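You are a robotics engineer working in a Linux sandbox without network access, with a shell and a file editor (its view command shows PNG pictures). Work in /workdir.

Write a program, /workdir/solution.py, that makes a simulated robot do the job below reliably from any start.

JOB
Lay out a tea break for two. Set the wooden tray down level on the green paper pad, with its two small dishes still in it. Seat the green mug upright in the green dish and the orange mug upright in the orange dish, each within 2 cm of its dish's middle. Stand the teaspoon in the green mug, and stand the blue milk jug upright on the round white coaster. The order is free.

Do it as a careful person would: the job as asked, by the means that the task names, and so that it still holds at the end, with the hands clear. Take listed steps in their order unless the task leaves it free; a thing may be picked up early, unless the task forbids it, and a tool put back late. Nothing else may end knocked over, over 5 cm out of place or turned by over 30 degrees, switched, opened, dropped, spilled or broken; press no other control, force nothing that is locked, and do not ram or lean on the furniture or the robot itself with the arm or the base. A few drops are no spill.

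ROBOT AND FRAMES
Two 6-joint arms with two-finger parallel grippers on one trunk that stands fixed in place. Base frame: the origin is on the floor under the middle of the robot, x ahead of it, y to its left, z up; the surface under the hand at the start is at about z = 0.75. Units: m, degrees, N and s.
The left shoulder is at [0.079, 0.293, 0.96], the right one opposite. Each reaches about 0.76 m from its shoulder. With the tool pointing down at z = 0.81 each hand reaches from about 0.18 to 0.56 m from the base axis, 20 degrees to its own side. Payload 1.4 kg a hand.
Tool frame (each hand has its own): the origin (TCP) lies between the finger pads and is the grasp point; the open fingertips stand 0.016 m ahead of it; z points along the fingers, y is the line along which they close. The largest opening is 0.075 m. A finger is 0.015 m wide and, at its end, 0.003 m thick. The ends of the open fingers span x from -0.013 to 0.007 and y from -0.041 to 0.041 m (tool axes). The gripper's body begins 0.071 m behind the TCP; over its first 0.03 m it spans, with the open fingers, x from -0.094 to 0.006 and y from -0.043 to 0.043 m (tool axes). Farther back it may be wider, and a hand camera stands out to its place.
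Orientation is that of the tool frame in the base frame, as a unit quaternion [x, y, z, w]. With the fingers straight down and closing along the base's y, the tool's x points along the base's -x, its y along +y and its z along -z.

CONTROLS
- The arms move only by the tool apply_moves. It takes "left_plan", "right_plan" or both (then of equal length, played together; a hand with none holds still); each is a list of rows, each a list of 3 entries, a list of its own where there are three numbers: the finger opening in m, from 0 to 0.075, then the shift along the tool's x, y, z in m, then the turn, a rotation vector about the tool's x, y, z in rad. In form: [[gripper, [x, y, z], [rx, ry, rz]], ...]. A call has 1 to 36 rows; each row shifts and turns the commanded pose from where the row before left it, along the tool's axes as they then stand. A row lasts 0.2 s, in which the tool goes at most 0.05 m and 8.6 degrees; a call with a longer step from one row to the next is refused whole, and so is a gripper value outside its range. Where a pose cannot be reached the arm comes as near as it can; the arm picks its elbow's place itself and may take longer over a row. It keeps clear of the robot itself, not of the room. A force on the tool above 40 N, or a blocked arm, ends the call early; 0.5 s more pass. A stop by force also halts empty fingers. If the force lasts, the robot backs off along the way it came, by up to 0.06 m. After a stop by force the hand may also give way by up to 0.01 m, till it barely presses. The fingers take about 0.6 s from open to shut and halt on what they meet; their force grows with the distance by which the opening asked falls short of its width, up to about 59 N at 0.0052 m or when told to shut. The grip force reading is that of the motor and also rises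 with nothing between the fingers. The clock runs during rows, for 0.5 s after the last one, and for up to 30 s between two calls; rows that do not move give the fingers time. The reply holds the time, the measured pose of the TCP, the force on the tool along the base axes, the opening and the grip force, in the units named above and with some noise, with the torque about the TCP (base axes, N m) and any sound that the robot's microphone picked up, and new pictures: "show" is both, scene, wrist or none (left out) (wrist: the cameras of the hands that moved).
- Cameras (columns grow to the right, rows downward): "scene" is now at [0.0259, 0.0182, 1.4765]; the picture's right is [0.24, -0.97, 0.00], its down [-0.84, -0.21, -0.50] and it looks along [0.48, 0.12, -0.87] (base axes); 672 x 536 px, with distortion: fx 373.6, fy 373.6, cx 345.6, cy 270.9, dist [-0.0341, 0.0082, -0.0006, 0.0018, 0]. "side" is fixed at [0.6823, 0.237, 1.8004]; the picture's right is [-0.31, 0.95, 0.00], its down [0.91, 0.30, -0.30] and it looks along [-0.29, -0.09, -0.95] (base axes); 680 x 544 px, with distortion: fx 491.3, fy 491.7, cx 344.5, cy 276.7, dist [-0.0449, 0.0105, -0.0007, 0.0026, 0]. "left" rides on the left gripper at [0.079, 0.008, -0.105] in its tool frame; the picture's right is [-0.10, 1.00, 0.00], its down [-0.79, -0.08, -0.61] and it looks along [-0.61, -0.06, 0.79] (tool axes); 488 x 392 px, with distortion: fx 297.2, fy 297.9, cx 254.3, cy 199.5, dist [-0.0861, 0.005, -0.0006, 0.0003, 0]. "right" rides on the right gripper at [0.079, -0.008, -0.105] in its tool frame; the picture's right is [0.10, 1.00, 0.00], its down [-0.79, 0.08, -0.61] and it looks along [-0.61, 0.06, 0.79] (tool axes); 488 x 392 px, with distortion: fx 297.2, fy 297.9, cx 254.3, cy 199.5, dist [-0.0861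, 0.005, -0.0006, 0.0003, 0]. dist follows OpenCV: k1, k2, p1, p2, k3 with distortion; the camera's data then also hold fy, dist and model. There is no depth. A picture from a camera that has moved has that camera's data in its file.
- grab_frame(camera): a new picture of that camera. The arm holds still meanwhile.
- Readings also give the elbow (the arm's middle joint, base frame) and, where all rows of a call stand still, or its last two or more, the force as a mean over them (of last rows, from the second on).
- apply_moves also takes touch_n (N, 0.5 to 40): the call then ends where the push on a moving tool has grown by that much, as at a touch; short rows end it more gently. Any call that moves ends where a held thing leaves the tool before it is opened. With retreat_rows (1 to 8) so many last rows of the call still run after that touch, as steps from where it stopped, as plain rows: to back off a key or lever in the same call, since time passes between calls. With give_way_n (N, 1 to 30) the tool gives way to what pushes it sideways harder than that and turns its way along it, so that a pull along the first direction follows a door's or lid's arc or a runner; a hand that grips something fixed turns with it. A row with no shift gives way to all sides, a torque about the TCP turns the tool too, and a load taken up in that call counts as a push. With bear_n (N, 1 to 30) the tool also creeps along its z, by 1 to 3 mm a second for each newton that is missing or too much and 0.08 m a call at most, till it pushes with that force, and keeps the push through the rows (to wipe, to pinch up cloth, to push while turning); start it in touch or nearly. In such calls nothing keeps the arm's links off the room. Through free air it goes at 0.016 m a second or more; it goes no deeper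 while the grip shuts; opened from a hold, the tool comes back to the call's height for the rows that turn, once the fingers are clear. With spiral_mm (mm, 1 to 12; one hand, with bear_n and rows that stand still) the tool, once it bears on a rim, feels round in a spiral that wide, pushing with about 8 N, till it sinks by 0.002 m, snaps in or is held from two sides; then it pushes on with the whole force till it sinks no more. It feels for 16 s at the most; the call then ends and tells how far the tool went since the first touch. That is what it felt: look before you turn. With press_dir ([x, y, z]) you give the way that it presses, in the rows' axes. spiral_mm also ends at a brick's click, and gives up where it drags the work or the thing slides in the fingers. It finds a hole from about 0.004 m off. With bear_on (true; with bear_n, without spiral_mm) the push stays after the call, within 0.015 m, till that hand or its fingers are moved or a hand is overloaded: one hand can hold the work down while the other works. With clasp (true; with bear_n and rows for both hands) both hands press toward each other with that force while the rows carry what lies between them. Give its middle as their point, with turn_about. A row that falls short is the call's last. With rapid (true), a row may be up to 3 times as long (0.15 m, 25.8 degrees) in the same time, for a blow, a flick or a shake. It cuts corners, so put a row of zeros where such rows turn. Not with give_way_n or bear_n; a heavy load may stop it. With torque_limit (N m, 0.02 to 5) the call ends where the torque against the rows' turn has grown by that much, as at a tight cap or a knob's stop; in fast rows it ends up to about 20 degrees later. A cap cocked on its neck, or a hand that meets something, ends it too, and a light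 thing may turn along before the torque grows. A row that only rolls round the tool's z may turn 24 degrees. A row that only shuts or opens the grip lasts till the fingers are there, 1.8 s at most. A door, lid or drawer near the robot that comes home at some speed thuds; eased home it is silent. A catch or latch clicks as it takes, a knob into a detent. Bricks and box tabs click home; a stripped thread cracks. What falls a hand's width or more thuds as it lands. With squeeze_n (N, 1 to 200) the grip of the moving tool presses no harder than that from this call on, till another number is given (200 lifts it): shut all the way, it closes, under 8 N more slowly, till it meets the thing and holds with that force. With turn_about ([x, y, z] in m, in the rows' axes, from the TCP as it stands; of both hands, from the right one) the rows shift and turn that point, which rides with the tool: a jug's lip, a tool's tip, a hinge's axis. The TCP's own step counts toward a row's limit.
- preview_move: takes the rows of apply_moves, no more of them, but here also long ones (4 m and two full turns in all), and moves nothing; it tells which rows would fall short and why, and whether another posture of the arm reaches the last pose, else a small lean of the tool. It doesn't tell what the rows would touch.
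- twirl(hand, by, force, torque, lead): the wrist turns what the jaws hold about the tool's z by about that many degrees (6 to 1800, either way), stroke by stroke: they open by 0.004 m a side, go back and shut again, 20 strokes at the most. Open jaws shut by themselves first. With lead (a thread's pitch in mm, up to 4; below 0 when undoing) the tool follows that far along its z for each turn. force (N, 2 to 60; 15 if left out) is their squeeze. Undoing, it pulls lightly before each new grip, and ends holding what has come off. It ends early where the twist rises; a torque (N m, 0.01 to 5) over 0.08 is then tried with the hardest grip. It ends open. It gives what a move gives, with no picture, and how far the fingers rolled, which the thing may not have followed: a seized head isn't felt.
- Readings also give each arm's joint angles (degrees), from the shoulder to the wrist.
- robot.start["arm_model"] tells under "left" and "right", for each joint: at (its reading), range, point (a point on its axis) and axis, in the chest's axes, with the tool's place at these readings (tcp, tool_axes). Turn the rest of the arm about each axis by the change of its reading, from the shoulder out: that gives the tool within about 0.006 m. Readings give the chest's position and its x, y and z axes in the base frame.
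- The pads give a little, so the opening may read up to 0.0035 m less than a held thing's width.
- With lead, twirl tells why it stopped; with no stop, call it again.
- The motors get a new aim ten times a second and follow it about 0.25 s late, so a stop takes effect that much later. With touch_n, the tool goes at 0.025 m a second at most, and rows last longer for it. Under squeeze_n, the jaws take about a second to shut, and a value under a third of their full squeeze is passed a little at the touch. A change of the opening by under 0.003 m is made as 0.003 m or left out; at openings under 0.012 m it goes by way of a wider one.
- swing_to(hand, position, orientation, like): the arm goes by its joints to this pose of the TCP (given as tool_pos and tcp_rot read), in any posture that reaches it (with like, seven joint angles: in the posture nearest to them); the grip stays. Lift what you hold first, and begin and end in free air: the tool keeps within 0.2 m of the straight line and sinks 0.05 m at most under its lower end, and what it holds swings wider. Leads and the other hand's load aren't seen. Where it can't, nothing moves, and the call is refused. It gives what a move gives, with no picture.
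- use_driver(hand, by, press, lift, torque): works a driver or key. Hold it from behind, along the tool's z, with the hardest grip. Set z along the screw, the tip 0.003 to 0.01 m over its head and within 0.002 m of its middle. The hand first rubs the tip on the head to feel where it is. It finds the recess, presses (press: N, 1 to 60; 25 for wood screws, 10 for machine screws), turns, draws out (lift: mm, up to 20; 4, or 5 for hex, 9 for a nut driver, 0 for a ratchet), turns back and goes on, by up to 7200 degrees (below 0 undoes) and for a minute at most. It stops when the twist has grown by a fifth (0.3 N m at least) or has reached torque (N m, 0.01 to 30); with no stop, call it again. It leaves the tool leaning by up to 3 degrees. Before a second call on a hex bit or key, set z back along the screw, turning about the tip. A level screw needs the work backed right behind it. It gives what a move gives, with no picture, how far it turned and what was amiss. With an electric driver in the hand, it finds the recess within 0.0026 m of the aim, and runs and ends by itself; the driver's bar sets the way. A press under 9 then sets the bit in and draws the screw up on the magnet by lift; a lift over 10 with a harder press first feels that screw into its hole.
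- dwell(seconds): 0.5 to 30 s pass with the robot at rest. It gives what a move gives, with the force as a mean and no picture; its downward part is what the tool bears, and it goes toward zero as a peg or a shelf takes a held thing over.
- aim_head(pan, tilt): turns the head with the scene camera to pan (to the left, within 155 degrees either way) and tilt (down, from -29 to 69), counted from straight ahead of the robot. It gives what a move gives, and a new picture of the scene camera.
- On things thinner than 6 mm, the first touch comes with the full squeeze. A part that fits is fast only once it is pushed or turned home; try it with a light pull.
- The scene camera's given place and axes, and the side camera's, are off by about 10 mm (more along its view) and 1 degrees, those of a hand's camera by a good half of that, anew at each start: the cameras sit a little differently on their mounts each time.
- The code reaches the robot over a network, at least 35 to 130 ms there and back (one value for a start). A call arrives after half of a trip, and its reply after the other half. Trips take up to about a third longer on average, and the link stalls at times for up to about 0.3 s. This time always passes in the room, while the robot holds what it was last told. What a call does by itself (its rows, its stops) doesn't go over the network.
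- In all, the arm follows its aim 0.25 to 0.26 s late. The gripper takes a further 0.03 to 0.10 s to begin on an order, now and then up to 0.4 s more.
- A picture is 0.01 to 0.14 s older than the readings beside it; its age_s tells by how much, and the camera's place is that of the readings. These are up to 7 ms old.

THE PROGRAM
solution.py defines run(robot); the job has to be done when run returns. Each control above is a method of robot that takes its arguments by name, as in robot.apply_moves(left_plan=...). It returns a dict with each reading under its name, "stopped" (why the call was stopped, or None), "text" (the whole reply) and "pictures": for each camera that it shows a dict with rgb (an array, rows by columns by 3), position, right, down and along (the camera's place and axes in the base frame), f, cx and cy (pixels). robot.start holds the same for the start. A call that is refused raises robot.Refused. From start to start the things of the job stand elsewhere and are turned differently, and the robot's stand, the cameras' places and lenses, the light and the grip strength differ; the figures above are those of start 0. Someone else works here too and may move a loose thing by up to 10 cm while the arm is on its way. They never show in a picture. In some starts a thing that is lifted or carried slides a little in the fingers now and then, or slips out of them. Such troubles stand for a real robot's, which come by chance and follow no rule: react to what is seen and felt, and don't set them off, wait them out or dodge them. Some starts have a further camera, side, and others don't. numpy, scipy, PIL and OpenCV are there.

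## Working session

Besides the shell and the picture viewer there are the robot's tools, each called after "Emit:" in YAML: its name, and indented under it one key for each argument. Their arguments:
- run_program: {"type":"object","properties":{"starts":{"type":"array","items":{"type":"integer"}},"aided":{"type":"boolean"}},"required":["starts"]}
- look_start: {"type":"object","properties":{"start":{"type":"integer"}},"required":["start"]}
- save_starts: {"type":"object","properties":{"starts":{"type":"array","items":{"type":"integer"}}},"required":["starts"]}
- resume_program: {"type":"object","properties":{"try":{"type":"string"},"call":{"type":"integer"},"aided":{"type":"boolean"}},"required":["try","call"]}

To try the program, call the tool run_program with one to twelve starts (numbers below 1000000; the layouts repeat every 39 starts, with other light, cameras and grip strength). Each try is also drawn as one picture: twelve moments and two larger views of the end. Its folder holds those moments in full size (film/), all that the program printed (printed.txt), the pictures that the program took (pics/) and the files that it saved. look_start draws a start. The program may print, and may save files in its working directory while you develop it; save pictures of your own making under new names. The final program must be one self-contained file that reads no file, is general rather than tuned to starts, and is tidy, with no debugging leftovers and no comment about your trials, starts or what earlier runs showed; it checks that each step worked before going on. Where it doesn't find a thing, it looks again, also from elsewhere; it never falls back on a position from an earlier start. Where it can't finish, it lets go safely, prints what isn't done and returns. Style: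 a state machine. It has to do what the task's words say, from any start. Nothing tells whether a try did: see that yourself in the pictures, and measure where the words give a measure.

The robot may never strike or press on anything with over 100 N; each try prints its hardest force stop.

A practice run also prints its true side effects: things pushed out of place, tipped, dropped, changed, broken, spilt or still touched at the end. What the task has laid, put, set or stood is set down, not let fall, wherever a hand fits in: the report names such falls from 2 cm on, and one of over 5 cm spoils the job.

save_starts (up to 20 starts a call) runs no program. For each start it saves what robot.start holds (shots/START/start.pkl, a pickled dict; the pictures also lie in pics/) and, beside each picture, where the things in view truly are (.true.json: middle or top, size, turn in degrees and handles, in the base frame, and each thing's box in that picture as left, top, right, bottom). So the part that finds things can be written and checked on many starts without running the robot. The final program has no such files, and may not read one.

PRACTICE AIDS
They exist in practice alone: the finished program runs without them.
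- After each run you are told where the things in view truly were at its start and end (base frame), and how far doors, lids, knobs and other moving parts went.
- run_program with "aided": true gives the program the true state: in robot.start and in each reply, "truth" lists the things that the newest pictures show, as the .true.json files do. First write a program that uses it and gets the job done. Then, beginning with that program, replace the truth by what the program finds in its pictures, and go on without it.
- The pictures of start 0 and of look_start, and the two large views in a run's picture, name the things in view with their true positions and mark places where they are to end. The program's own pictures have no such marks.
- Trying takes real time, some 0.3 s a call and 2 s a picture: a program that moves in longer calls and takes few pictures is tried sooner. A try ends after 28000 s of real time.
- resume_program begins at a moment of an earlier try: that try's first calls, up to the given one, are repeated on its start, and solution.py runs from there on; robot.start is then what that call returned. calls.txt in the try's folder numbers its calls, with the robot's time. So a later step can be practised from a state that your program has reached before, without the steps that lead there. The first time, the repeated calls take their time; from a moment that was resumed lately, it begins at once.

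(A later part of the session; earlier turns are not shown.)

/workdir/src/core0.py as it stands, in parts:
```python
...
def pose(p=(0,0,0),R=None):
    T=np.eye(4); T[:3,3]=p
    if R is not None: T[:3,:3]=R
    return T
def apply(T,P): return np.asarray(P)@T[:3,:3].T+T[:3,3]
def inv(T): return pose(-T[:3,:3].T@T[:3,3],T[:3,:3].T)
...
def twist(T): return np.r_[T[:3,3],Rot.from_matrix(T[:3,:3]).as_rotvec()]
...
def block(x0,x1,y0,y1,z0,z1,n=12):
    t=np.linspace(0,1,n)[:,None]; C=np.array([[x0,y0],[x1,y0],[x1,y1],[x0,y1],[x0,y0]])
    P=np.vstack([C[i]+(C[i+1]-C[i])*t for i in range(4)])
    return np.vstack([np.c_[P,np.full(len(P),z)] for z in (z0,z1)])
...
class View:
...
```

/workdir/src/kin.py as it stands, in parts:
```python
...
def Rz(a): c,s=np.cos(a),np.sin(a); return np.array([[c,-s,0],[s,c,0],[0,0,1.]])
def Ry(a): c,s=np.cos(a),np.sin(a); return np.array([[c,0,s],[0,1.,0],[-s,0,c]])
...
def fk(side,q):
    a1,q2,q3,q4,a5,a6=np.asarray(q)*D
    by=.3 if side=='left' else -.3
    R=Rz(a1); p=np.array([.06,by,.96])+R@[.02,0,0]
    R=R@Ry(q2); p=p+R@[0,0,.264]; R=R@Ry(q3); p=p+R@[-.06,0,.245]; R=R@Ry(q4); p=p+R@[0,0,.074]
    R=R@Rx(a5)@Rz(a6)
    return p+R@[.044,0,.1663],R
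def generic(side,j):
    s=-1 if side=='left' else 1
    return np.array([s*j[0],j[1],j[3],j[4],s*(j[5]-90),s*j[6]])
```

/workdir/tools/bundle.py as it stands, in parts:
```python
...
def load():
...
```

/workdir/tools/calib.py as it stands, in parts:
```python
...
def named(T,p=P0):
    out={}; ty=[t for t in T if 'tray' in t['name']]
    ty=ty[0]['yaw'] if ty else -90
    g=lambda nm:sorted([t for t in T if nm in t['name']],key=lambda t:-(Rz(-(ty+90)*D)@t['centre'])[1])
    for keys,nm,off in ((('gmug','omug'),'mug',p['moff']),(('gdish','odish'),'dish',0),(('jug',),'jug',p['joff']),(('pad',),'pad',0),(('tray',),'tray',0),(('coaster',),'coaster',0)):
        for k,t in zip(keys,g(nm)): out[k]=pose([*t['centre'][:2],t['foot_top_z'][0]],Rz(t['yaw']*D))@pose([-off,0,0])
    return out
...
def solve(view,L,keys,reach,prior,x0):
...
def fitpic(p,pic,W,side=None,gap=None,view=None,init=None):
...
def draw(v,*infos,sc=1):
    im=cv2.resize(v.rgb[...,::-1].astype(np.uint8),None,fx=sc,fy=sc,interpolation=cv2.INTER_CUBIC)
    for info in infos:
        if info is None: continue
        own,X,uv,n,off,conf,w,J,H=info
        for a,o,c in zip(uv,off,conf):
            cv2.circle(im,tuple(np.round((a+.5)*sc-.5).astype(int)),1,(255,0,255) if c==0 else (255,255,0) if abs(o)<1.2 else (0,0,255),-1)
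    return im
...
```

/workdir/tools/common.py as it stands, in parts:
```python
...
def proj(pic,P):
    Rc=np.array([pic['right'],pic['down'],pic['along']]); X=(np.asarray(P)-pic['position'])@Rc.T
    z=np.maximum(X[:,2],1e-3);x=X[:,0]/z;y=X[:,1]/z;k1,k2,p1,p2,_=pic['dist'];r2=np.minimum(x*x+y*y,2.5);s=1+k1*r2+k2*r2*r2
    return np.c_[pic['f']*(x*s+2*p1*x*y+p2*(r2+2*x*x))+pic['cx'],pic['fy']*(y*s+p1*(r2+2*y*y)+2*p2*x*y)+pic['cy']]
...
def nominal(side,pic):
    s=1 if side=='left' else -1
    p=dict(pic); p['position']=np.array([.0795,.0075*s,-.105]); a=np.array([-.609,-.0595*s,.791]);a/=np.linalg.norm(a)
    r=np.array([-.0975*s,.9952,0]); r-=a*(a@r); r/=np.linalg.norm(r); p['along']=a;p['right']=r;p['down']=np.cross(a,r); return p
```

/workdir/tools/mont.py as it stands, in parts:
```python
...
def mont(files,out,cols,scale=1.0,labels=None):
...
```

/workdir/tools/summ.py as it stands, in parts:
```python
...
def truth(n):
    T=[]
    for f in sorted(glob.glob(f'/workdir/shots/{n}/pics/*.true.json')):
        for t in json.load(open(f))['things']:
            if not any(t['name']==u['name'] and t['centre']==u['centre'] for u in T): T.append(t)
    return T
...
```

```bash
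cd /workdir && cat tools/summ.py tools/summ2.py tools/mont.py && python3 tools/summ2.py && cat src/e1.py src/e2.py
```

```text
import pickle,json,glob,sys,os
import numpy as np
def truth(n):
    T=[]
    for f in sorted(glob.glob(f'/workdir/shots/{n}/pics/*.true.json')):
        for t in json.load(open(f))['things']:
            if not any(t['name']==u['name'] and t['centre']==u['centre'] for u in T): T.append(t)
    return T
if __name__=='__main__':
  for n in sorted(int(x) for x in os.listdir('shots')):
    s=pickle.load(open(f'shots/{n}/start.pkl','rb'))
    print('==',n,list(s['pictures']),s['left_tool_pos'],s['right_tool_pos'],s['chest position'],s['head pan, tilt'],s['pictures']['scene']['position'], s['pictures']['scene']['rgb'].shape, s['pictures']['scene']['f'],s['pictures']['left']['f'])
    for t in sorted(truth(n),key=lambda t:t['name']):
        print('   ',t['name'],t['centre'],t['size'],t['yaw'],t['foot_top_z'],t.get('handles',''))
import sys; sys.path.insert(0,'tools')
from summ import *
for n in sorted(int(x) for x in os.listdir('shots')):
    s=pickle.load(open(f'shots/{n}/start.pkl','rb'))
    T=truth(n)
    def g(name): return [t for t in T if t['name']==name]
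    f=lambda t:'(%.2f,%5.2f,%4d)'%(t['centre'][0],t['centre'][1],t['yaw'])
    print('%2d'%n,'S' if 'side' in s['pictures'] else '-','tray',*map(f,g('finished work tray')),'pad',*map(f,g('paper pad')),'mugs',*map(f,g('mug')),'sp',*map(f,g('teaspoon')),'jug',*map(f,g('milk jug')),'co',*map(f,g('coaster blank')), len(T), set(t['foot_top_z'][0] for t in T if 'dish' not in t['name']))
import sys,cv2,numpy as np
def mont(files,out,cols,scale=1.0,labels=None):
    ims=[cv2.imread(f) if isinstance(f,str) else f for f in files]
    ims=[cv2.resize(i,None,fx=scale,fy=scale,interpolation=cv2.INTER_AREA if scale<1 else cv2.INTER_CUBIC) if scale!=1 else i.copy() for i in ims]
    h=max(i.shape[0] for i in ims);w=max(i.shape[1] for i in ims)
    rows=(len(ims)+cols-1)//cols
    M=np.zeros((rows*h,cols*w,3),np.uint8)
    for k,i in enumerate(ims):
        if labels: cv2.putText(i,str(labels[k]),(3,16),0,0.55,(0,0,0),3);cv2.putText(i,str(labels[k]),(3,16),0,0.55,(0,255,255),1)
        M[k//cols*h:k//cols*h+i.shape[0],k%cols*w:k%cols*w+i.shape[1]]=i
    cv2.imwrite(out,M)
if __name__=='__main__':
    mont(sys.argv[4:],sys.argv[1],int(sys.argv[2]),float(sys.argv[3]),[f.replace('/pics','').replace('.png','')[-22:] for f in sys.argv[4:]])
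 0 S tray (0.65, 0.05, -90) pad (0.42, 0.06, -90) mugs (0.43, 0.39, -90) (0.36,-0.14, -90) sp (0.53,-0.13, -45) jug (0.59, 0.53,  33) co (0.72, 0.30,  23) 9 {0.75}
 1 S tray (0.65, 0.04, -90) pad (0.42, 0.05, -90) mugs (0.44, 0.31, -90) (0.46,-0.18, -90) sp (0.64,-0.32,  30) jug (0.54, 0.48,-115) co (0.75, 0.29,-167) 9 {0.75}
 2 S tray (0.60,-0.04, -90) pad (0.34,-0.01, -96) mugs (0.49, 0.21, -90) (0.38,-0.44, -90) sp (0.56,-0.31, 139) jug (0.47, 0.39,-131) co (0.75, 0.21,-178) 9 {0.75}
 3 S tray (0.71, 0.00, -90) pad (0.45,-0.01, 166) mugs (0.49, 0.35, -90) (0.44,-0.40, -90) sp (0.58,-0.27, -13) jug (0.63, 0.37,-142) co (0.83, 0.27,-100) 9 {0.75}
 4 S tray (0.60,-0.17, -90) pad (0.35,-0.19,   3) mugs (0.43, 0.07, -90) (0.32,-0.52, -90) sp (0.55,-0.32,   4) jug (0.44, 0.26,-118) co (0.71, 0.14, -18) 9 {0.75}
 5 S tray (0.68, 0.00, -90) pad (0.46, 0.01, -90) mugs (0.35, 0.20, -90) (0.52,-0.17, -90) sp (0.67,-0.31, 178) jug (0.47, 0.36,  41) co (0.78, 0.41,   2) 9 {0.75}
 6 S tray (0.65, 0.17, -90) pad (0.39, 0.20,  99) mugs (0.39, 0.43, -90) (0.36,-0.10, -90) sp (0.61,-0.16, 156) jug (0.56, 0.56,  82) co (0.76, 0.42, -82) 9 {0.75}
 7 S tray (0.68, 0.00, -90) pad (0.44,-0.00, 176) mugs (0.49, 0.34, -90) (0.49,-0.26, -90) sp (0.64,-0.22,-164) jug (0.62, 0.31,  87) co (0.78, 0.27, -24) 9 {0.75}
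 8 S tray (0.60, 0.07, -90) pad (0.35, 0.07, 163) mugs (0.46, 0.33, -90) (0.44,-0.32, -90) sp (0.61,-0.26,-117) jug (0.49, 0.53,  67) co (0.70, 0.25,  83) 9 {0.75}
 9 S tray (0.51,-0.41,-135) pad (0.35,-0.24,-135) mugs (0.51,-0.01,-135) (0.23,-0.38,-135) sp (0.25,-0.55,  54) jug (0.64,-0.15,  -1) co (0.79,-0.35,-160) 9 {0.75}
10 S tray (0.72,-0.05, -90) pad (0.40,-0.06,  22) mugs (0.49, 0.34, -90) (0.44,-0.33, -90) sp (0.64,-0.40, -48) jug (0.67, 0.39,  57) co (0.63, 0.20,  70) 9 {0.75}
11 S tray (0.55, 0.29, -90) pad (0.32, 0.30, -90) mugs (0.20, 0.56, -90) (0.26, 0.12, -90) sp (0.62, 0.01,-154) jug (0.46, 0.55, 124) co (0.66, 0.46,   5) 9 {0.75}
12 S tray (0.60,-0.16, -90) pad (0.35,-0.16,  88) mugs (0.37, 0.06, -90) (0.40,-0.55, -90) sp (0.60,-0.45,-111) jug (0.56, 0.07,-166) co (0.67, 0.20, 124) 9 {0.75}
13 S tray (0.65, 0.06, -90) pad (0.43, 0.02,  -1) mugs (0.39, 0.43, -90) (0.36,-0.26, -90) sp (0.67,-0.22, 142) jug (0.55, 0.30,   0) co (0.65, 0.45,-163) 9 {0.75}
14 S tray (0.69,-0.10, -90) pad (0.36,-0.07, 103) mugs (0.37, 0.15, -90) (0.50,-0.28, -90) sp (0.64,-0.41, -11) jug (0.59, 0.29, 107) co (0.75, 0.27,  -6) 9 {0.75}
15 S tray (0.65,-0.10, -90) pad (0.42,-0.07, 178) mugs (0.44, 0.28, -90) (0.34,-0.50, -90) sp (0.58,-0.41,  76) jug (0.65, 0.32,  44) co (0.61, 0.17,-153) 9 {0.75}
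16 S tray (0.65,-0.01, -90) pad (0.42, 0.00, -90) mugs (0.38, 0.20, -90) (0.48,-0.20, -90) sp (0.66,-0.35,  71) jug (0.58, 0.40,  71) co (0.74, 0.30,-121) 9 {0.75}
17 S tray (0.70,-0.02, -90) pad (0.47, 0.01,-169) mugs (0.44, 0.29, -90) (0.42,-0.31, -90) sp (0.67,-0.26,-149) jug (0.55, 0.28, -97) co (0.72, 0.40, -90) 9 {0.75}
18 S tray (0.65, 0.01, -90) pad (0.40,-0.05,  93) mugs (0.43, 0.27, -90) (0.45,-0.38, -90) sp (0.62,-0.37,  14) jug (0.56, 0.28, 125) co (0.70, 0.19, -65) 9 {0.75}
19 S tray (0.65, 0.01, -90) pad (0.39,-0.01,  -4) mugs (0.45, 0.27, -90) (0.55,-0.30, -90) sp (0.61,-0.13,-174) jug (0.58, 0.26,-168) co (0.71, 0.40,  -8) 9 {0.75}
20 S tray (0.55,-0.10, -90) pad (0.30,-0.14, -10) mugs (0.43, 0.08, -90) (0.24,-0.42, -90) sp (0.41,-0.44,-115) jug (0.35, 0.31,  71) co (0.70, 0.18,  36) 9 {0.75}
21 S tray (0.65,-0.04, -90) pad (0.42,-0.03, -90) mugs (0.33, 0.16, -90) (0.37,-0.26, -90) sp (0.65,-0.34, -89) jug (0.61, 0.37,  87) co (0.73, 0.24,-119) 9 {0.75}
22 S tray (0.65, 0.07, -90) pad (0.41, 0.07,-170) mugs (0.42, 0.45, -90) (0.40,-0.30, -90) sp (0.56,-0.30,-174) jug (0.55, 0.37,  82) co (0.69, 0.28,  10) 9 {0.75}
23 S tray (0.65,-0.10, -90) pad (0.39,-0.07,  -3) mugs (0.43, 0.21, -90) (0.43,-0.46, -90) sp (0.64,-0.40, 164) jug (0.54, 0.15, -75) co (0.71, 0.08,-127) 9 {0.75}
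24 S tray (0.60,-0.20, -90) pad (0.36,-0.18,-166) mugs (0.26, 0.13, -90) (0.33,-0.54, -90) sp (0.39,-0.41,  23) jug (0.41, 0.07, -94) co (0.65,-0.01, -47) 9 {0.75}
25 S tray (0.55,-0.06, -90) pad (0.32,-0.05, -90) mugs (0.31, 0.15, -90) (0.35,-0.27, -90) sp (0.52,-0.21,   9) jug (0.52, 0.28,  93) co (0.73, 0.16,-127) 9 {0.75}
26 S tray (0.65,-0.06, -90) pad (0.41, 0.09,  -1) mugs (0.49, 0.31, -90) (0.36,-0.22, -90) sp (0.55,-0.36, -56) jug (0.65, 0.27,  89) co (0.77, 0.12, -65) 9 {0.75}
27 S tray (0.74,-0.05, -90) pad (0.50,-0.03,  88) mugs (0.53, 0.28, -90) (0.43,-0.23, -90) sp (0.80,-0.27, 131) jug (0.66, 0.39, -61) co (0.75, 0.25,-101) 9 {0.75}
28 S tray (0.60, 0.03, -90) pad (0.35, 0.00, 164) mugs (0.39, 0.38, -90) (0.34,-0.35, -90) sp (0.61,-0.15, 138) jug (0.56, 0.48, -10) co (0.75, 0.29,  -1) 9 {0.75}
29 S tray (0.60,-0.14, -90) pad (0.37,-0.13, -90) mugs (0.33, 0.14, -90) (0.39,-0.49, -90) sp (0.57,-0.33,   7) jug (0.49, 0.18,  84) co (0.61, 0.28,  60) 9 {0.75}
30 S tray (0.46,-0.39,-135) pad (0.29,-0.21, 135) mugs (0.41,-0.03,-135) (0.21,-0.45,-135) sp (0.29,-0.55, -30) jug (0.61, 0.04,-113) co (0.74,-0.37,  60) 9 {0.75}
31 S tray (0.55,-0.03, -90) pad (0.33,-0.06, 178) mugs (0.28, 0.18, -90) (0.35,-0.43, -90) sp (0.53,-0.28, 167) jug (0.48, 0.29, 103) co (0.66, 0.30, 128) 9 {0.75}
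32 S tray (0.50,-0.09, -90) pad (0.27,-0.08, -90) mugs (0.27, 0.15, -90) (0.31,-0.26, -90) sp (0.51,-0.39, -79) jug (0.38, 0.36, 110) co (0.66, 0.20, -81) 9 {0.75}
33 S tray (0.70,-0.19, -90) pad (0.47,-0.18, -90) mugs (0.41, 0.06, -90) (0.39,-0.46, -90) sp (0.57,-0.46, 116) jug (0.56, 0.10, 150) co (0.72,-0.00, -83) 9 {0.75}
34 S tray (0.47,-0.45,-135) pad (0.29,-0.28,-132) mugs (0.40,-0.09,-135) (0.13,-0.56,-135) sp (0.28,-0.56,-152) jug (0.68,-0.03,  98) co (0.75,-0.41,  47) 9 {0.75}
35 S tray (0.55,-0.15, -90) pad (0.28,-0.14,  -7) mugs (0.27, 0.13, -90) (0.32,-0.54, -90) sp (0.46,-0.40, -43) jug (0.58, 0.27,  96) co (0.73, 0.08, -14) 9 {0.75}
36 S tray (0.70,-0.15, -90) pad (0.46,-0.17,   3) mugs (0.44, 0.18, -90) (0.53,-0.40, -90) sp (0.68,-0.30,-179) jug (0.58, 0.07,  54) co (0.65, 0.21, -77) 9 {0.75}
37 S tray (0.65,-0.00, -90) pad (0.40,-0.08,   0) mugs (0.35, 0.28, -90) (0.39,-0.38, -90) sp (0.54,-0.37,  -8) jug (0.58, 0.20,  30) co (0.82, 0.21, -92) 9 {0.75}
38 S tray (0.65,-0.05, -90) pad (0.40,-0.07,-161) mugs (0.39, 0.18, -90) (0.42,-0.43, -90) sp (0.68,-0.28,-107) jug (0.50, 0.36,  13) co (0.68, 0.35, 146) 9 {0.75}
39 S tray (0.65, 0.05, -90) pad (0.42, 0.06, -90) mugs (0.43, 0.39, -90) (0.36,-0.14, -90) sp (0.53,-0.13, -45) jug (0.59, 0.53,  33) co (0.72, 0.30,  23) 9 {0.75}
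def run(robot):
    x=X(robot)
    print([a for a in dir(robot) if not a.startswith('_')])
    try:
        h='right'
        p,R=x.cmd[h]
        r=x.go(h,p+[0,0,.08],toolR(0),tag='up'); print(r['text'])
        for i in range(3): x.go(h,*x.cmd[h],tag='still')
        x.go(h,[.45,-.2,.95],toolR(0),tag='a',show='wrist')
        x.go(h,[.50,-.13,.86],toolR(-45),tag='spoon',show='wrist')
        x.go(h,[.48,-.13,.80],toolR(45),tag='spoon2',show='wrist')
        x.go(h,[.5,-.1,.92],toolR(30),tag='b',show='wrist')
        x.go(h,[.55,-.03,.84],toolR(20,20),tag='tray',show='wrist')
        x.go(h,[.56,0.02,.84],toolR(0,35),tag='tray',g=0,show='both')
        x.go(h,[.56,-.05,.83],toolR(0,45),tag='tray',g=.03,show='both')
        x.go(h,[.45,-.2,.95],toolR(0),tag='a',g=.075)
        x.go(h,[.30,-.135,.90],toolR(0),tag='mug',show='wrist')
        x.go(h,[.25,-.45,1.0],toolR(-40),tag='park')
        h='left'
        x.go(h,[.45,.45,.95],toolR(30),tag='a',show='wrist')
        x.go(h,[.52,.50,.89],toolR(30,10),tag='jug',show='wrist')
        x.go(h,[.56,.48,.90],toolR(30,45),tag='jug',show='wrist')
        x.go(h,[.60,.35,.90],toolR(30,45),tag='jug',show='wrist')
        x.go(h,[.62,.38,.82],toolR(80,45),tag='jug',show='both')
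        x.go(h,[.62,.33,.85],toolR(0,55),tag='co',show='both')
        x.go(h,[.72,.30,.85],toolR(0,70),tag='co',show='both')
        x.go(h,[.60,.30,.98],toolR(0,30),tag='co')
        x.go(h,[.25,.5,1.0],toolR(40),tag='park',show='both')
        r=x.call('aim_head',pan=0,tilt=55); print(r['text'])
        r=robot.preview_move(left_plan=[[.075,[-.6,0,0],[0,0,0]]]); print(r)
        r=x.call('grab_frame',camera='side'); print(r.keys())
    finally: x.save()
def run(robot):
    x=X(robot)
    try:
        t=things(robot.start,'tray')[0]; pad=things(robot.start,'pad')[0]
        park(x,'left');park(x,'right')
        x.call('aim_head',pan=0,tilt=55)
        g=np.array(t['centre'])+[-.082,0,0]; g[2]=.774
        h='left' if g[1]>0 else 'right'; az=-90 if h=='left' else 90
        tilt=35
        for fw in range(0,45,2):
            R=Ry(-fw*D)@toolR(az,tilt)
            if reach(h,g,R) and reach(h,g+[0,0,.04],R): break
        print('fw',fw)
        joint_go(x,h,g+[-.07,0,.16],Ry(-(fw+5)*D)@toolR(az,tilt),'pre',show='wrist')
        x.go(h,g+[-.005,0,.04],R,g=.035,tag='above',show='wrist')
        x.go(h,g+[0,0,.003],R,step=.01,tag='down')
        settle(x,h,g+[0,0,.003],R)
        bear(x,h,3,show='both')
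        r=rel(x,h,[0,0,0],tag='still')
        r=rel(x,h,[0,0,.006],tag='up')
        r=x.go(h,*x.cmd[h],g=0,hold=4,tag='shut',show='both'); show(x,'tray','dish','pad')
        p,R=x.cmd[h]
        r=x.go(h,p+[-.005,0,.045],R,step=.008,tag='lift',hold=3,show='both'); show(x,'tray','dish','pad')
        dst=np.array([pad['centre'][0]-.082,pad['centre'][1],p[2]+.045])
        R2=Ry(fw*D)@R
        r=x.go(h,dst,R2,step=.015,tag='carry',hold=3,show='both'); show(x,'tray','dish','pad')
        r=rel(x,h,[0,0,-.02],step=.005,tag='lower'); show(x,'tray')
        bear(x,h,3,rows=12,show='both'); show(x,'tray','dish','pad')
        r=x.go(h,*x.cmd[h],g=.025,hold=3,tag='open'); 
        r=x.go(h,x.cmd[h][0]+[0,0,.1],x.cmd[h][1],step=.02,tag='away',show='both'); show(x,'tray','dish','pad')
    finally: x.save()
```

View /workdir/start0/pics/000_scene.png

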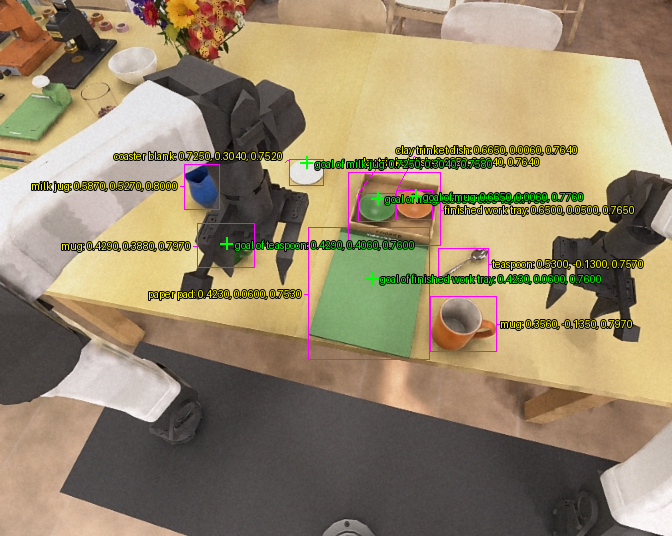

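View /workdir/runs/005_start13/film.png

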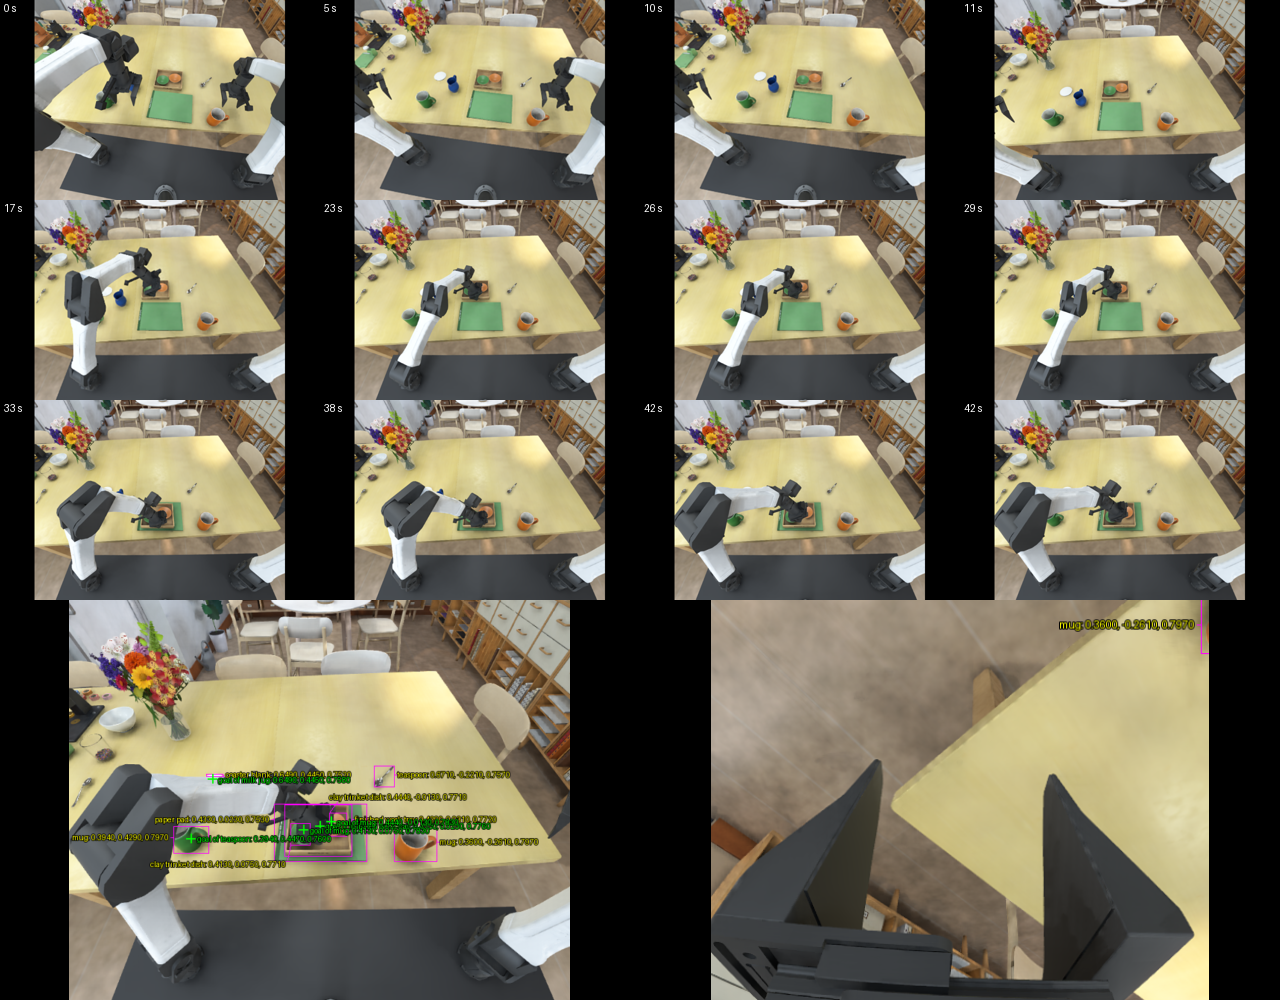

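```bash
cd /workdir && cat out/shape.json | tr -d '\n ' && echo && cat > tools/handerr.py <<'E'
from calib import *
import sys
P=json.load(open('out/shape.json'))
def jac(side,q):
    p0,R0=fk(side,q); J=[]
    for i in range(6):
        dq=np.zeros(6); dq[i]=.01; p,R=fk(side,q+dq); J.append(np.r_[(p-p0),Rot.from_matrix(R@R0.T).as_rotvec()]/.01)
    return np.array(J).T
run=sys.argv[1]; n=int(run.split('start')[1])%39
LOG=pickle.load(open(f'runs/{run}/log.pkl','rb'))
ims=[]
for tag,cmd,r in LOG:
    for side in ('left','right'):
        if side not in r.get('pictures',{}) or side+'_tool_pos' not in r: continue
        pic=r['pictures'][side]
        T=truth(n)
        # replace with the present truth
        W=named(T,P)
        for k,Tk in list(W.items()):
            nm={'gmug':'mug','omug':'mug','gdish':'dish','odish':'dish'}.get(k,k)
            c=[t for t in r['truth'] if nm in t['name']]
        v,Tc,M,info,ih=fitpic(P,pic,W,side,r[side+'_finger_gap'])
        if info is None: continue
        own,X,uv,nn,off,conf,w,J,H=info
        good=((conf>0)&(abs(off)<1.5)).sum()
        Tt=pose(r[side+'_tool_pos'],Rot.from_quat(r[side+'_tcp_rot']).as_matrix())
        Tr=Tc@inv(M)
        e=np.r_[Tr[:3,3]-Tt[:3,3],Rot.from_matrix(Tr[:3,:3]@Tt[:3,:3].T).as_rotvec()]
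        q=generic(side,r[side+'_joint angles'])
        dq=np.linalg.solve(jac(side,q),e)
        sd=np.sqrt(np.diag(np.linalg.inv(H+np.eye(6))))
        print('%-7s %-5s good %3d/%3d'%(tag,side,good,len(off)),'e',np.round(e*[1000,1000,1000,57.3,57.3,57.3],1),'dq',np.round(dq,1),'q',np.round(q),'sd',np.round(sd[:3].max()*1000,1), 'M',np.round(twist(inv(View(nominal(side,pic)).T)@M)*[1000,1000,1000,57,57,57],1))
        ims.append(draw(v,info,ih))
mont(ims,'out/m1.png',5,.8)
E
python3 tools/handerr.py 003_start0
```

```text
{"mr0":0.032799807493900886,"mr1":0.03727234759487164,"mz1":0.00538730288861764,"mr2":0.03973588855178985,"mh":0.09824353968011788,"mm":0.03830587444385568,"mhx":0.0448424108007383,"mhz":0.05762149947152685,"mhrx":0.02694613662112229,"mhrz":0.028736037398955392,"mht":0.004652006635117367,"mhw":0.007346290113881757,"moff":0.018501982413184938,"jr0":0.02465353943545848,"jr1":0.03253696948271642,"jr2":0.0371207186469548,"jr3":0.034516162385630655,"jr4":0.029736580062650363,"jr5":0.02814514673098677,"jr6":0.030504803178813506,"jh":0.10143172042252523,"jsp":0.03845123087270598,"jhx":0.04020737621900601,"jhz":0.0652360165899025,"jhrx":0.03222775268148263,"jhrz":0.026992763377526933,"jht":0.004296172428684832,"jhw":0.00625291048734542,"joff":0.017712474061043537,"dr":0.04510123571561647,"dh":0.019388878228867954,"dfoot":0.018766897821625887,"cr":0.04693374492644491,"px":0.10665230831536782,"py":0.14186307762301367,"tx":0.09870747027606991,"ty":0.08242516048277183,"th":0.029046878012869162,"ax":0.005350616303556113,"ay":0.0030686432603799275,"az":0.01592050061131235,"a2":-0.007940235416003907,"bx":0.005476310895995268,"by":0.006739997557173434,"bz":-0.008711613567753313,"cy":0.024300630025280413,"cz":-0.050281942440466396,"ey":0.02332877545351721,"ez":-0.071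,"e2":-0.06578779482259368,"gy":0.00041126168361747215}
start   left  good 283/338 e [-2.1  0.5  3.3  0.  -0.4  4.3] dq [ 0.5 -0.9  0.1  0.4 -0.2 -3.8] q [-20.  -2.  94.  88.   0. -20.] sd 1.9 M [ 1.   1.3 -2.2  0.1 -0.3 -0.6]
start   right good  62/ 99 e [ 4.7 -4.7  2.7  1.1 -0.8 -1.4] dq [-1.4  0.  -0.8 -0.  -1.1  0. ] q [-0. 27. 93. 60. -0. -0.] sd 6.6 M [ 1.8  0.8  3.6  0.1  0.1 -0.1]
a       right good 161/183 e [ 0.4  1.7 -0.   1.  -1.8 -2. ] dq [-0.2 -2.5  4.  -3.4 -0.6  1.8] q [13. 41. 55. 84. -1. 12.] sd 5.0 M [ 1.7  0.9  3.6  0.2  0.1 -0.1]
spoon   right good  89/122 e [ 1.1 -3.8  6.   1.1 -0.9 -1.3] dq [-0.8 -2.1  2.6 -1.7 -0.8  0.5] q [16. 55. 51. 74. -0. 61.] sd 4.4 M [ 1.7  0.8  3.6  0.1  0.1 -0.1]
spoon2  right good  60/ 97 e [ 3.2  3.7 -0.1  1.8  1.3 -0.5] dq [-0.5  2.1 -4.   2.4 -2.2 -0.1] q [ 24.  60.  56.  64.  -0. -21.] sd 5.9 M [ 1.8  0.8  3.6  0.1  0.1 -0.1]
b       right good 220/247 e [10.3 10.  14.7  1.8 -5.5 -2. ] dq [  0.6  -8.7  12.9 -10.    0.6   2.6] q [ 24.  69.  22.  90.  -0. -12.] sd 2.2 M [ 1.8  0.9  3.6  0.2  0.1 -0.1]
tray    right good 128/225 e [-14.2   0.   -5.7   0.7  -1.   -1.5] dq [ 0.8 -5.3 11.8 -7.7  0.7  2.1] q [29. 60. 55. 43.  1.  2.] sd 1.9 M [ 1.8  0.9  3.5  0.2  0.1 -0.1]
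tray    right good 181/315 e [-5.1 -4.3 -0.5  2.1 -3.1 -0.5] dq [ 0.  -4.9 11.  -9.8  0.4  0.4] q [36. 59. 66. 25. 16. 25.] sd 0.9 M [ 1.9 -1.8  6.   0.2  0.1 -0. ]
tray    right good 155/268 e [-22.6   5.1   3.3   2.   -2.4  -1.6] dq [ 2.1 -4.1  9.  -7.   2.1  3.2] q [30. 48. 94. -4. 17. 18.] sd 3.3 M [ 2.2  0.2  4.5  0.2 -0.2 -0.1]
mug     right good  85/248 e [ 8.1 -3.2 17.6  0.   1.4  0.1] dq [-1.5  0.5 -4.9  5.7 -0.6 -1.6] q [ 26.  15. 117.  48.  -0.  19.] sd 2.0 M [ 1.8  1.   3.6  0.2  0.1 -0. ]
a       left  good 179/216 e [ 2.8 -0.   2.9 -0.3 -0.1  4.2] dq [ 0.4  1.1 -2.6  1.5  0.3 -3.8] q [22. 46. 46. 87. -0. -8.] sd 1.3 M [ 1.1  1.1 -2.1  0.1 -0.3 -0.7]
jug     left  good 114/152 e [ 2.3 -1.9  2.  -1.  -0.5  4. ] dq [ 0.2  2.3 -5.1  2.8  0.4 -4. ] q [23. 65. 23. 82. -1. -6.] sd 2.7 M [ 1.1  1.2 -2.1  0.1 -0.3 -0.7]
jug     left  good  84/129 e [ 1.6  1.8  0.4 -3.6 -1.1  2.6] dq [ 0.9  0.6 -1.5  1.5  1.6 -3.8] q [18. 32. 91. 13. -8. -8.] sd 2.8 M [ 0.7  0.7 -2.3 -0.1 -0.2 -0.5]
jug     left  good  97/115 e [ 1.3 -0.8  2.1 -3.1 -1.2  2.8] dq [ 0.4 -0.1 -0.6  0.9  0.8 -4.1] q [  1.  35.  85.  18. -20. -21.] sd 3.6 M [ 0.7  0.9 -2.4 -0.  -0.1 -0.4]
jug     left  good  98/143 e [ 2.5  1.3  0.8 -0.9 -3.5  2.6] dq [ 0.3 -6.6 13.1 -7.7  0.4 -3.4] q [ -0.  76.  22.  71. -43. -75.] sd 4.2 M [ 0.9  0.6 -2.  -0.1 -0.2 -0.5]
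co      left  good 103/103 e [ 0.6 -1.3  1.5 -3.4  0.9  1.9] dq [ 0.4  0.1 -1.3  2.1  0.7 -3.6] q [  4.  38. 101. -13.   4.   3.] sd 3.0 M [ 1.   1.1 -2.3  0.1 -0.2 -0.6]
park    left  good 118/154 e [ 3.6  1.9  4.4 -0.3 -0.1  3.9] dq [ 0.4  1.2 -2.4  1.4  0.3 -3.5] q [46. 12. 86. 82.  0.  7.] sd 3.7 M [ 1.2  1.1 -2.1  0.1 -0.3 -0.7]
```

```bash
cd /workdir && cat > tools/handshape.py <<'E'
from calib import *
LOG=pickle.load(open('runs/003_start0/log.pkl','rb'))+pickle.load(open('runs/005_start13/log.pkl','rb'))
ims=[]
def links(side,q):
    a1,q2,q3,q4,a5,a6=np.asarray(q)*D
    by=.3 if side=='left' else -.3
    R=Rz(a1); p=np.array([.06,by,.96])+R@[.02,0,0]; out=[p]
    R=R@Ry(q2); p=p+R@[0,0,.264]; out.append(p); R=R@Ry(q3); out.append(p+R@[-.06,0,.06]); p=p+R@[-.06,0,.245]; out.append(p); R=R@Ry(q4); p=p+R@[0,0,.074]; out.append(p)
    return np.array(out)
items=[]
for n in (0,1,2,3,4,5,9,11):
    s=pickle.load(open(f'shots/{n}/start.pkl','rb'))
    items+= [(s,'side','left'),(s,'scene','right')][:1+(n<3)]
for tag,cmd,r in LOG:
    if 'scene' in r.get('pictures',{}) and tag in('jug','co','tray','shut'): items.append((r,'scene','right' if tag=='tray' else 'left'))
for r,cam,side in items[:16]:
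    pic=r['pictures'][cam]; T=pose(r[side+'_tool_pos'],Rot.from_quat(r[side+'_tcp_rot']).as_matrix())
    sc=3; im=cv2.resize(np.clip((pic['rgb'][...,::-1]/255.)**.6*255,0,255).astype(np.uint8),None,fx=sc,fy=sc,interpolation=cv2.INTER_CUBIC)
    def line(P,c): cv2.polylines(im,[np.round((proj(pic,P)+.5)*sc).astype(np.int32)],False,c,1)
    B=block(-.094,.006,-.043,.043,-.071,-.101,2); line(apply(T,B[:8]),(0,255,0)); line(apply(T,B[8:]),(0,255,0))
    B=block(.058,.1,-.025,.025,-.09,-.135,2); line(apply(T,B[:8]),(0,0,255)); line(apply(T,B[8:]),(0,0,255))
    line(apply(T,[[0,0,0],[-.044,0,-.071],[-.044,0,-.166]]),(255,255,0)); line(links(side,generic(side,r[side+'_joint angles'])),(255,0,255))
    c=(proj(pic,apply(T,[[-.01,0,-.12]]))[0]*sc).astype(int); im=cv2.copyMakeBorder(im,300,300,300,300,0)
    ims.append(im[c[1]+300-230:c[1]+300+230,c[0]+300-230:c[0]+300+230])
mont(ims,'out/m1.png',4,.9)
E
python3 tools/handshape.py
```

```text
(no output)
```

View /workdir/out/m1.png

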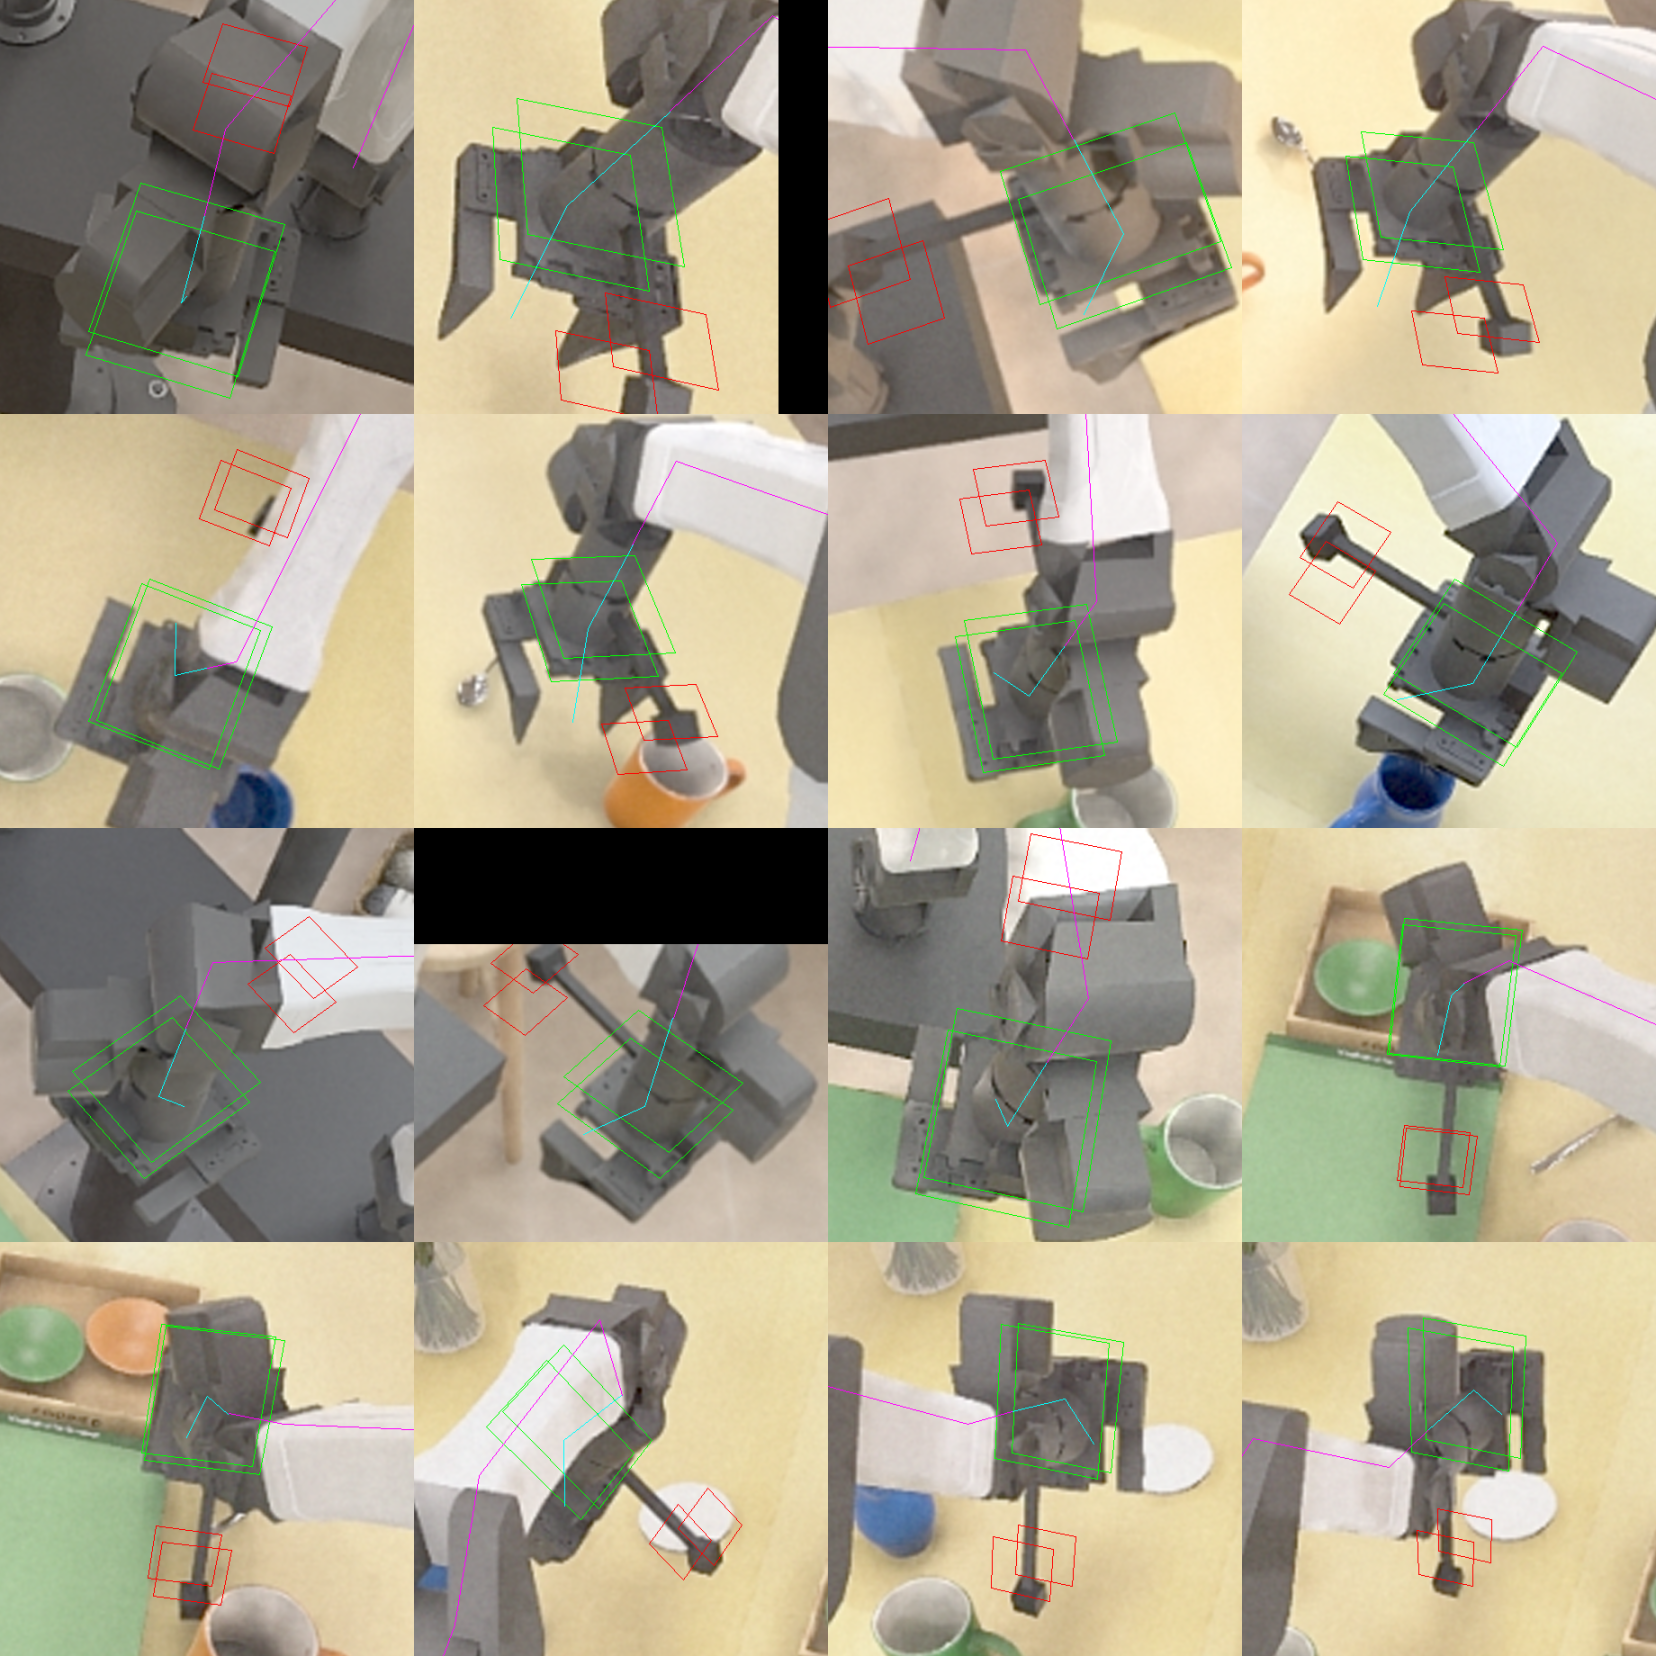

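```bash
cd /workdir && cat > tools/spoonpics.py <<'E'
from calib import *
items=[]
for n in range(39):
    s=pickle.load(open(f'shots/{n}/start.pkl','rb')); t=[t for t in truth(n) if t['name']=='teaspoon'][0]
    for k in ('right',): items.append((s['pictures'][k],t,n))
for tag,cmd,r in pickle.load(open('runs/003_start0/log.pkl','rb')):
    if 'right' in r.get('pictures',{}): items.append((r['pictures']['right'],[t for t in truth(0) if t['name']=='teaspoon'][0],tag))
ims=[];lab=[]
for pic,t,n in items:
    c=np.array(t['centre']); d=(c-pic['position'])@pic['along']
    if d<.05: continue
    uv=proj(pic,[c])[0]
    if not(40<uv[0]<pic['rgb'].shape[1]-40 and 30<uv[1]<pic['rgb'].shape[0]-30): continue
    w=int(.085*pic['f']/d); im=cv2.copyMakeBorder(pic['rgb'][...,::-1],300,300,300,300,0); u,v=(uv+300).astype(int)
    ims.append(cv2.resize(im[v-w:v+w,u-w:u+w],(330,330),interpolation=cv2.INTER_CUBIC)); lab.append(f'{n} d{d:.2f}')
print(len(ims))
mont(ims[-20:],'out/m1.png',5,1,lab[-20:])
E
python3 tools/spoonpics.py
```

```text
44
```

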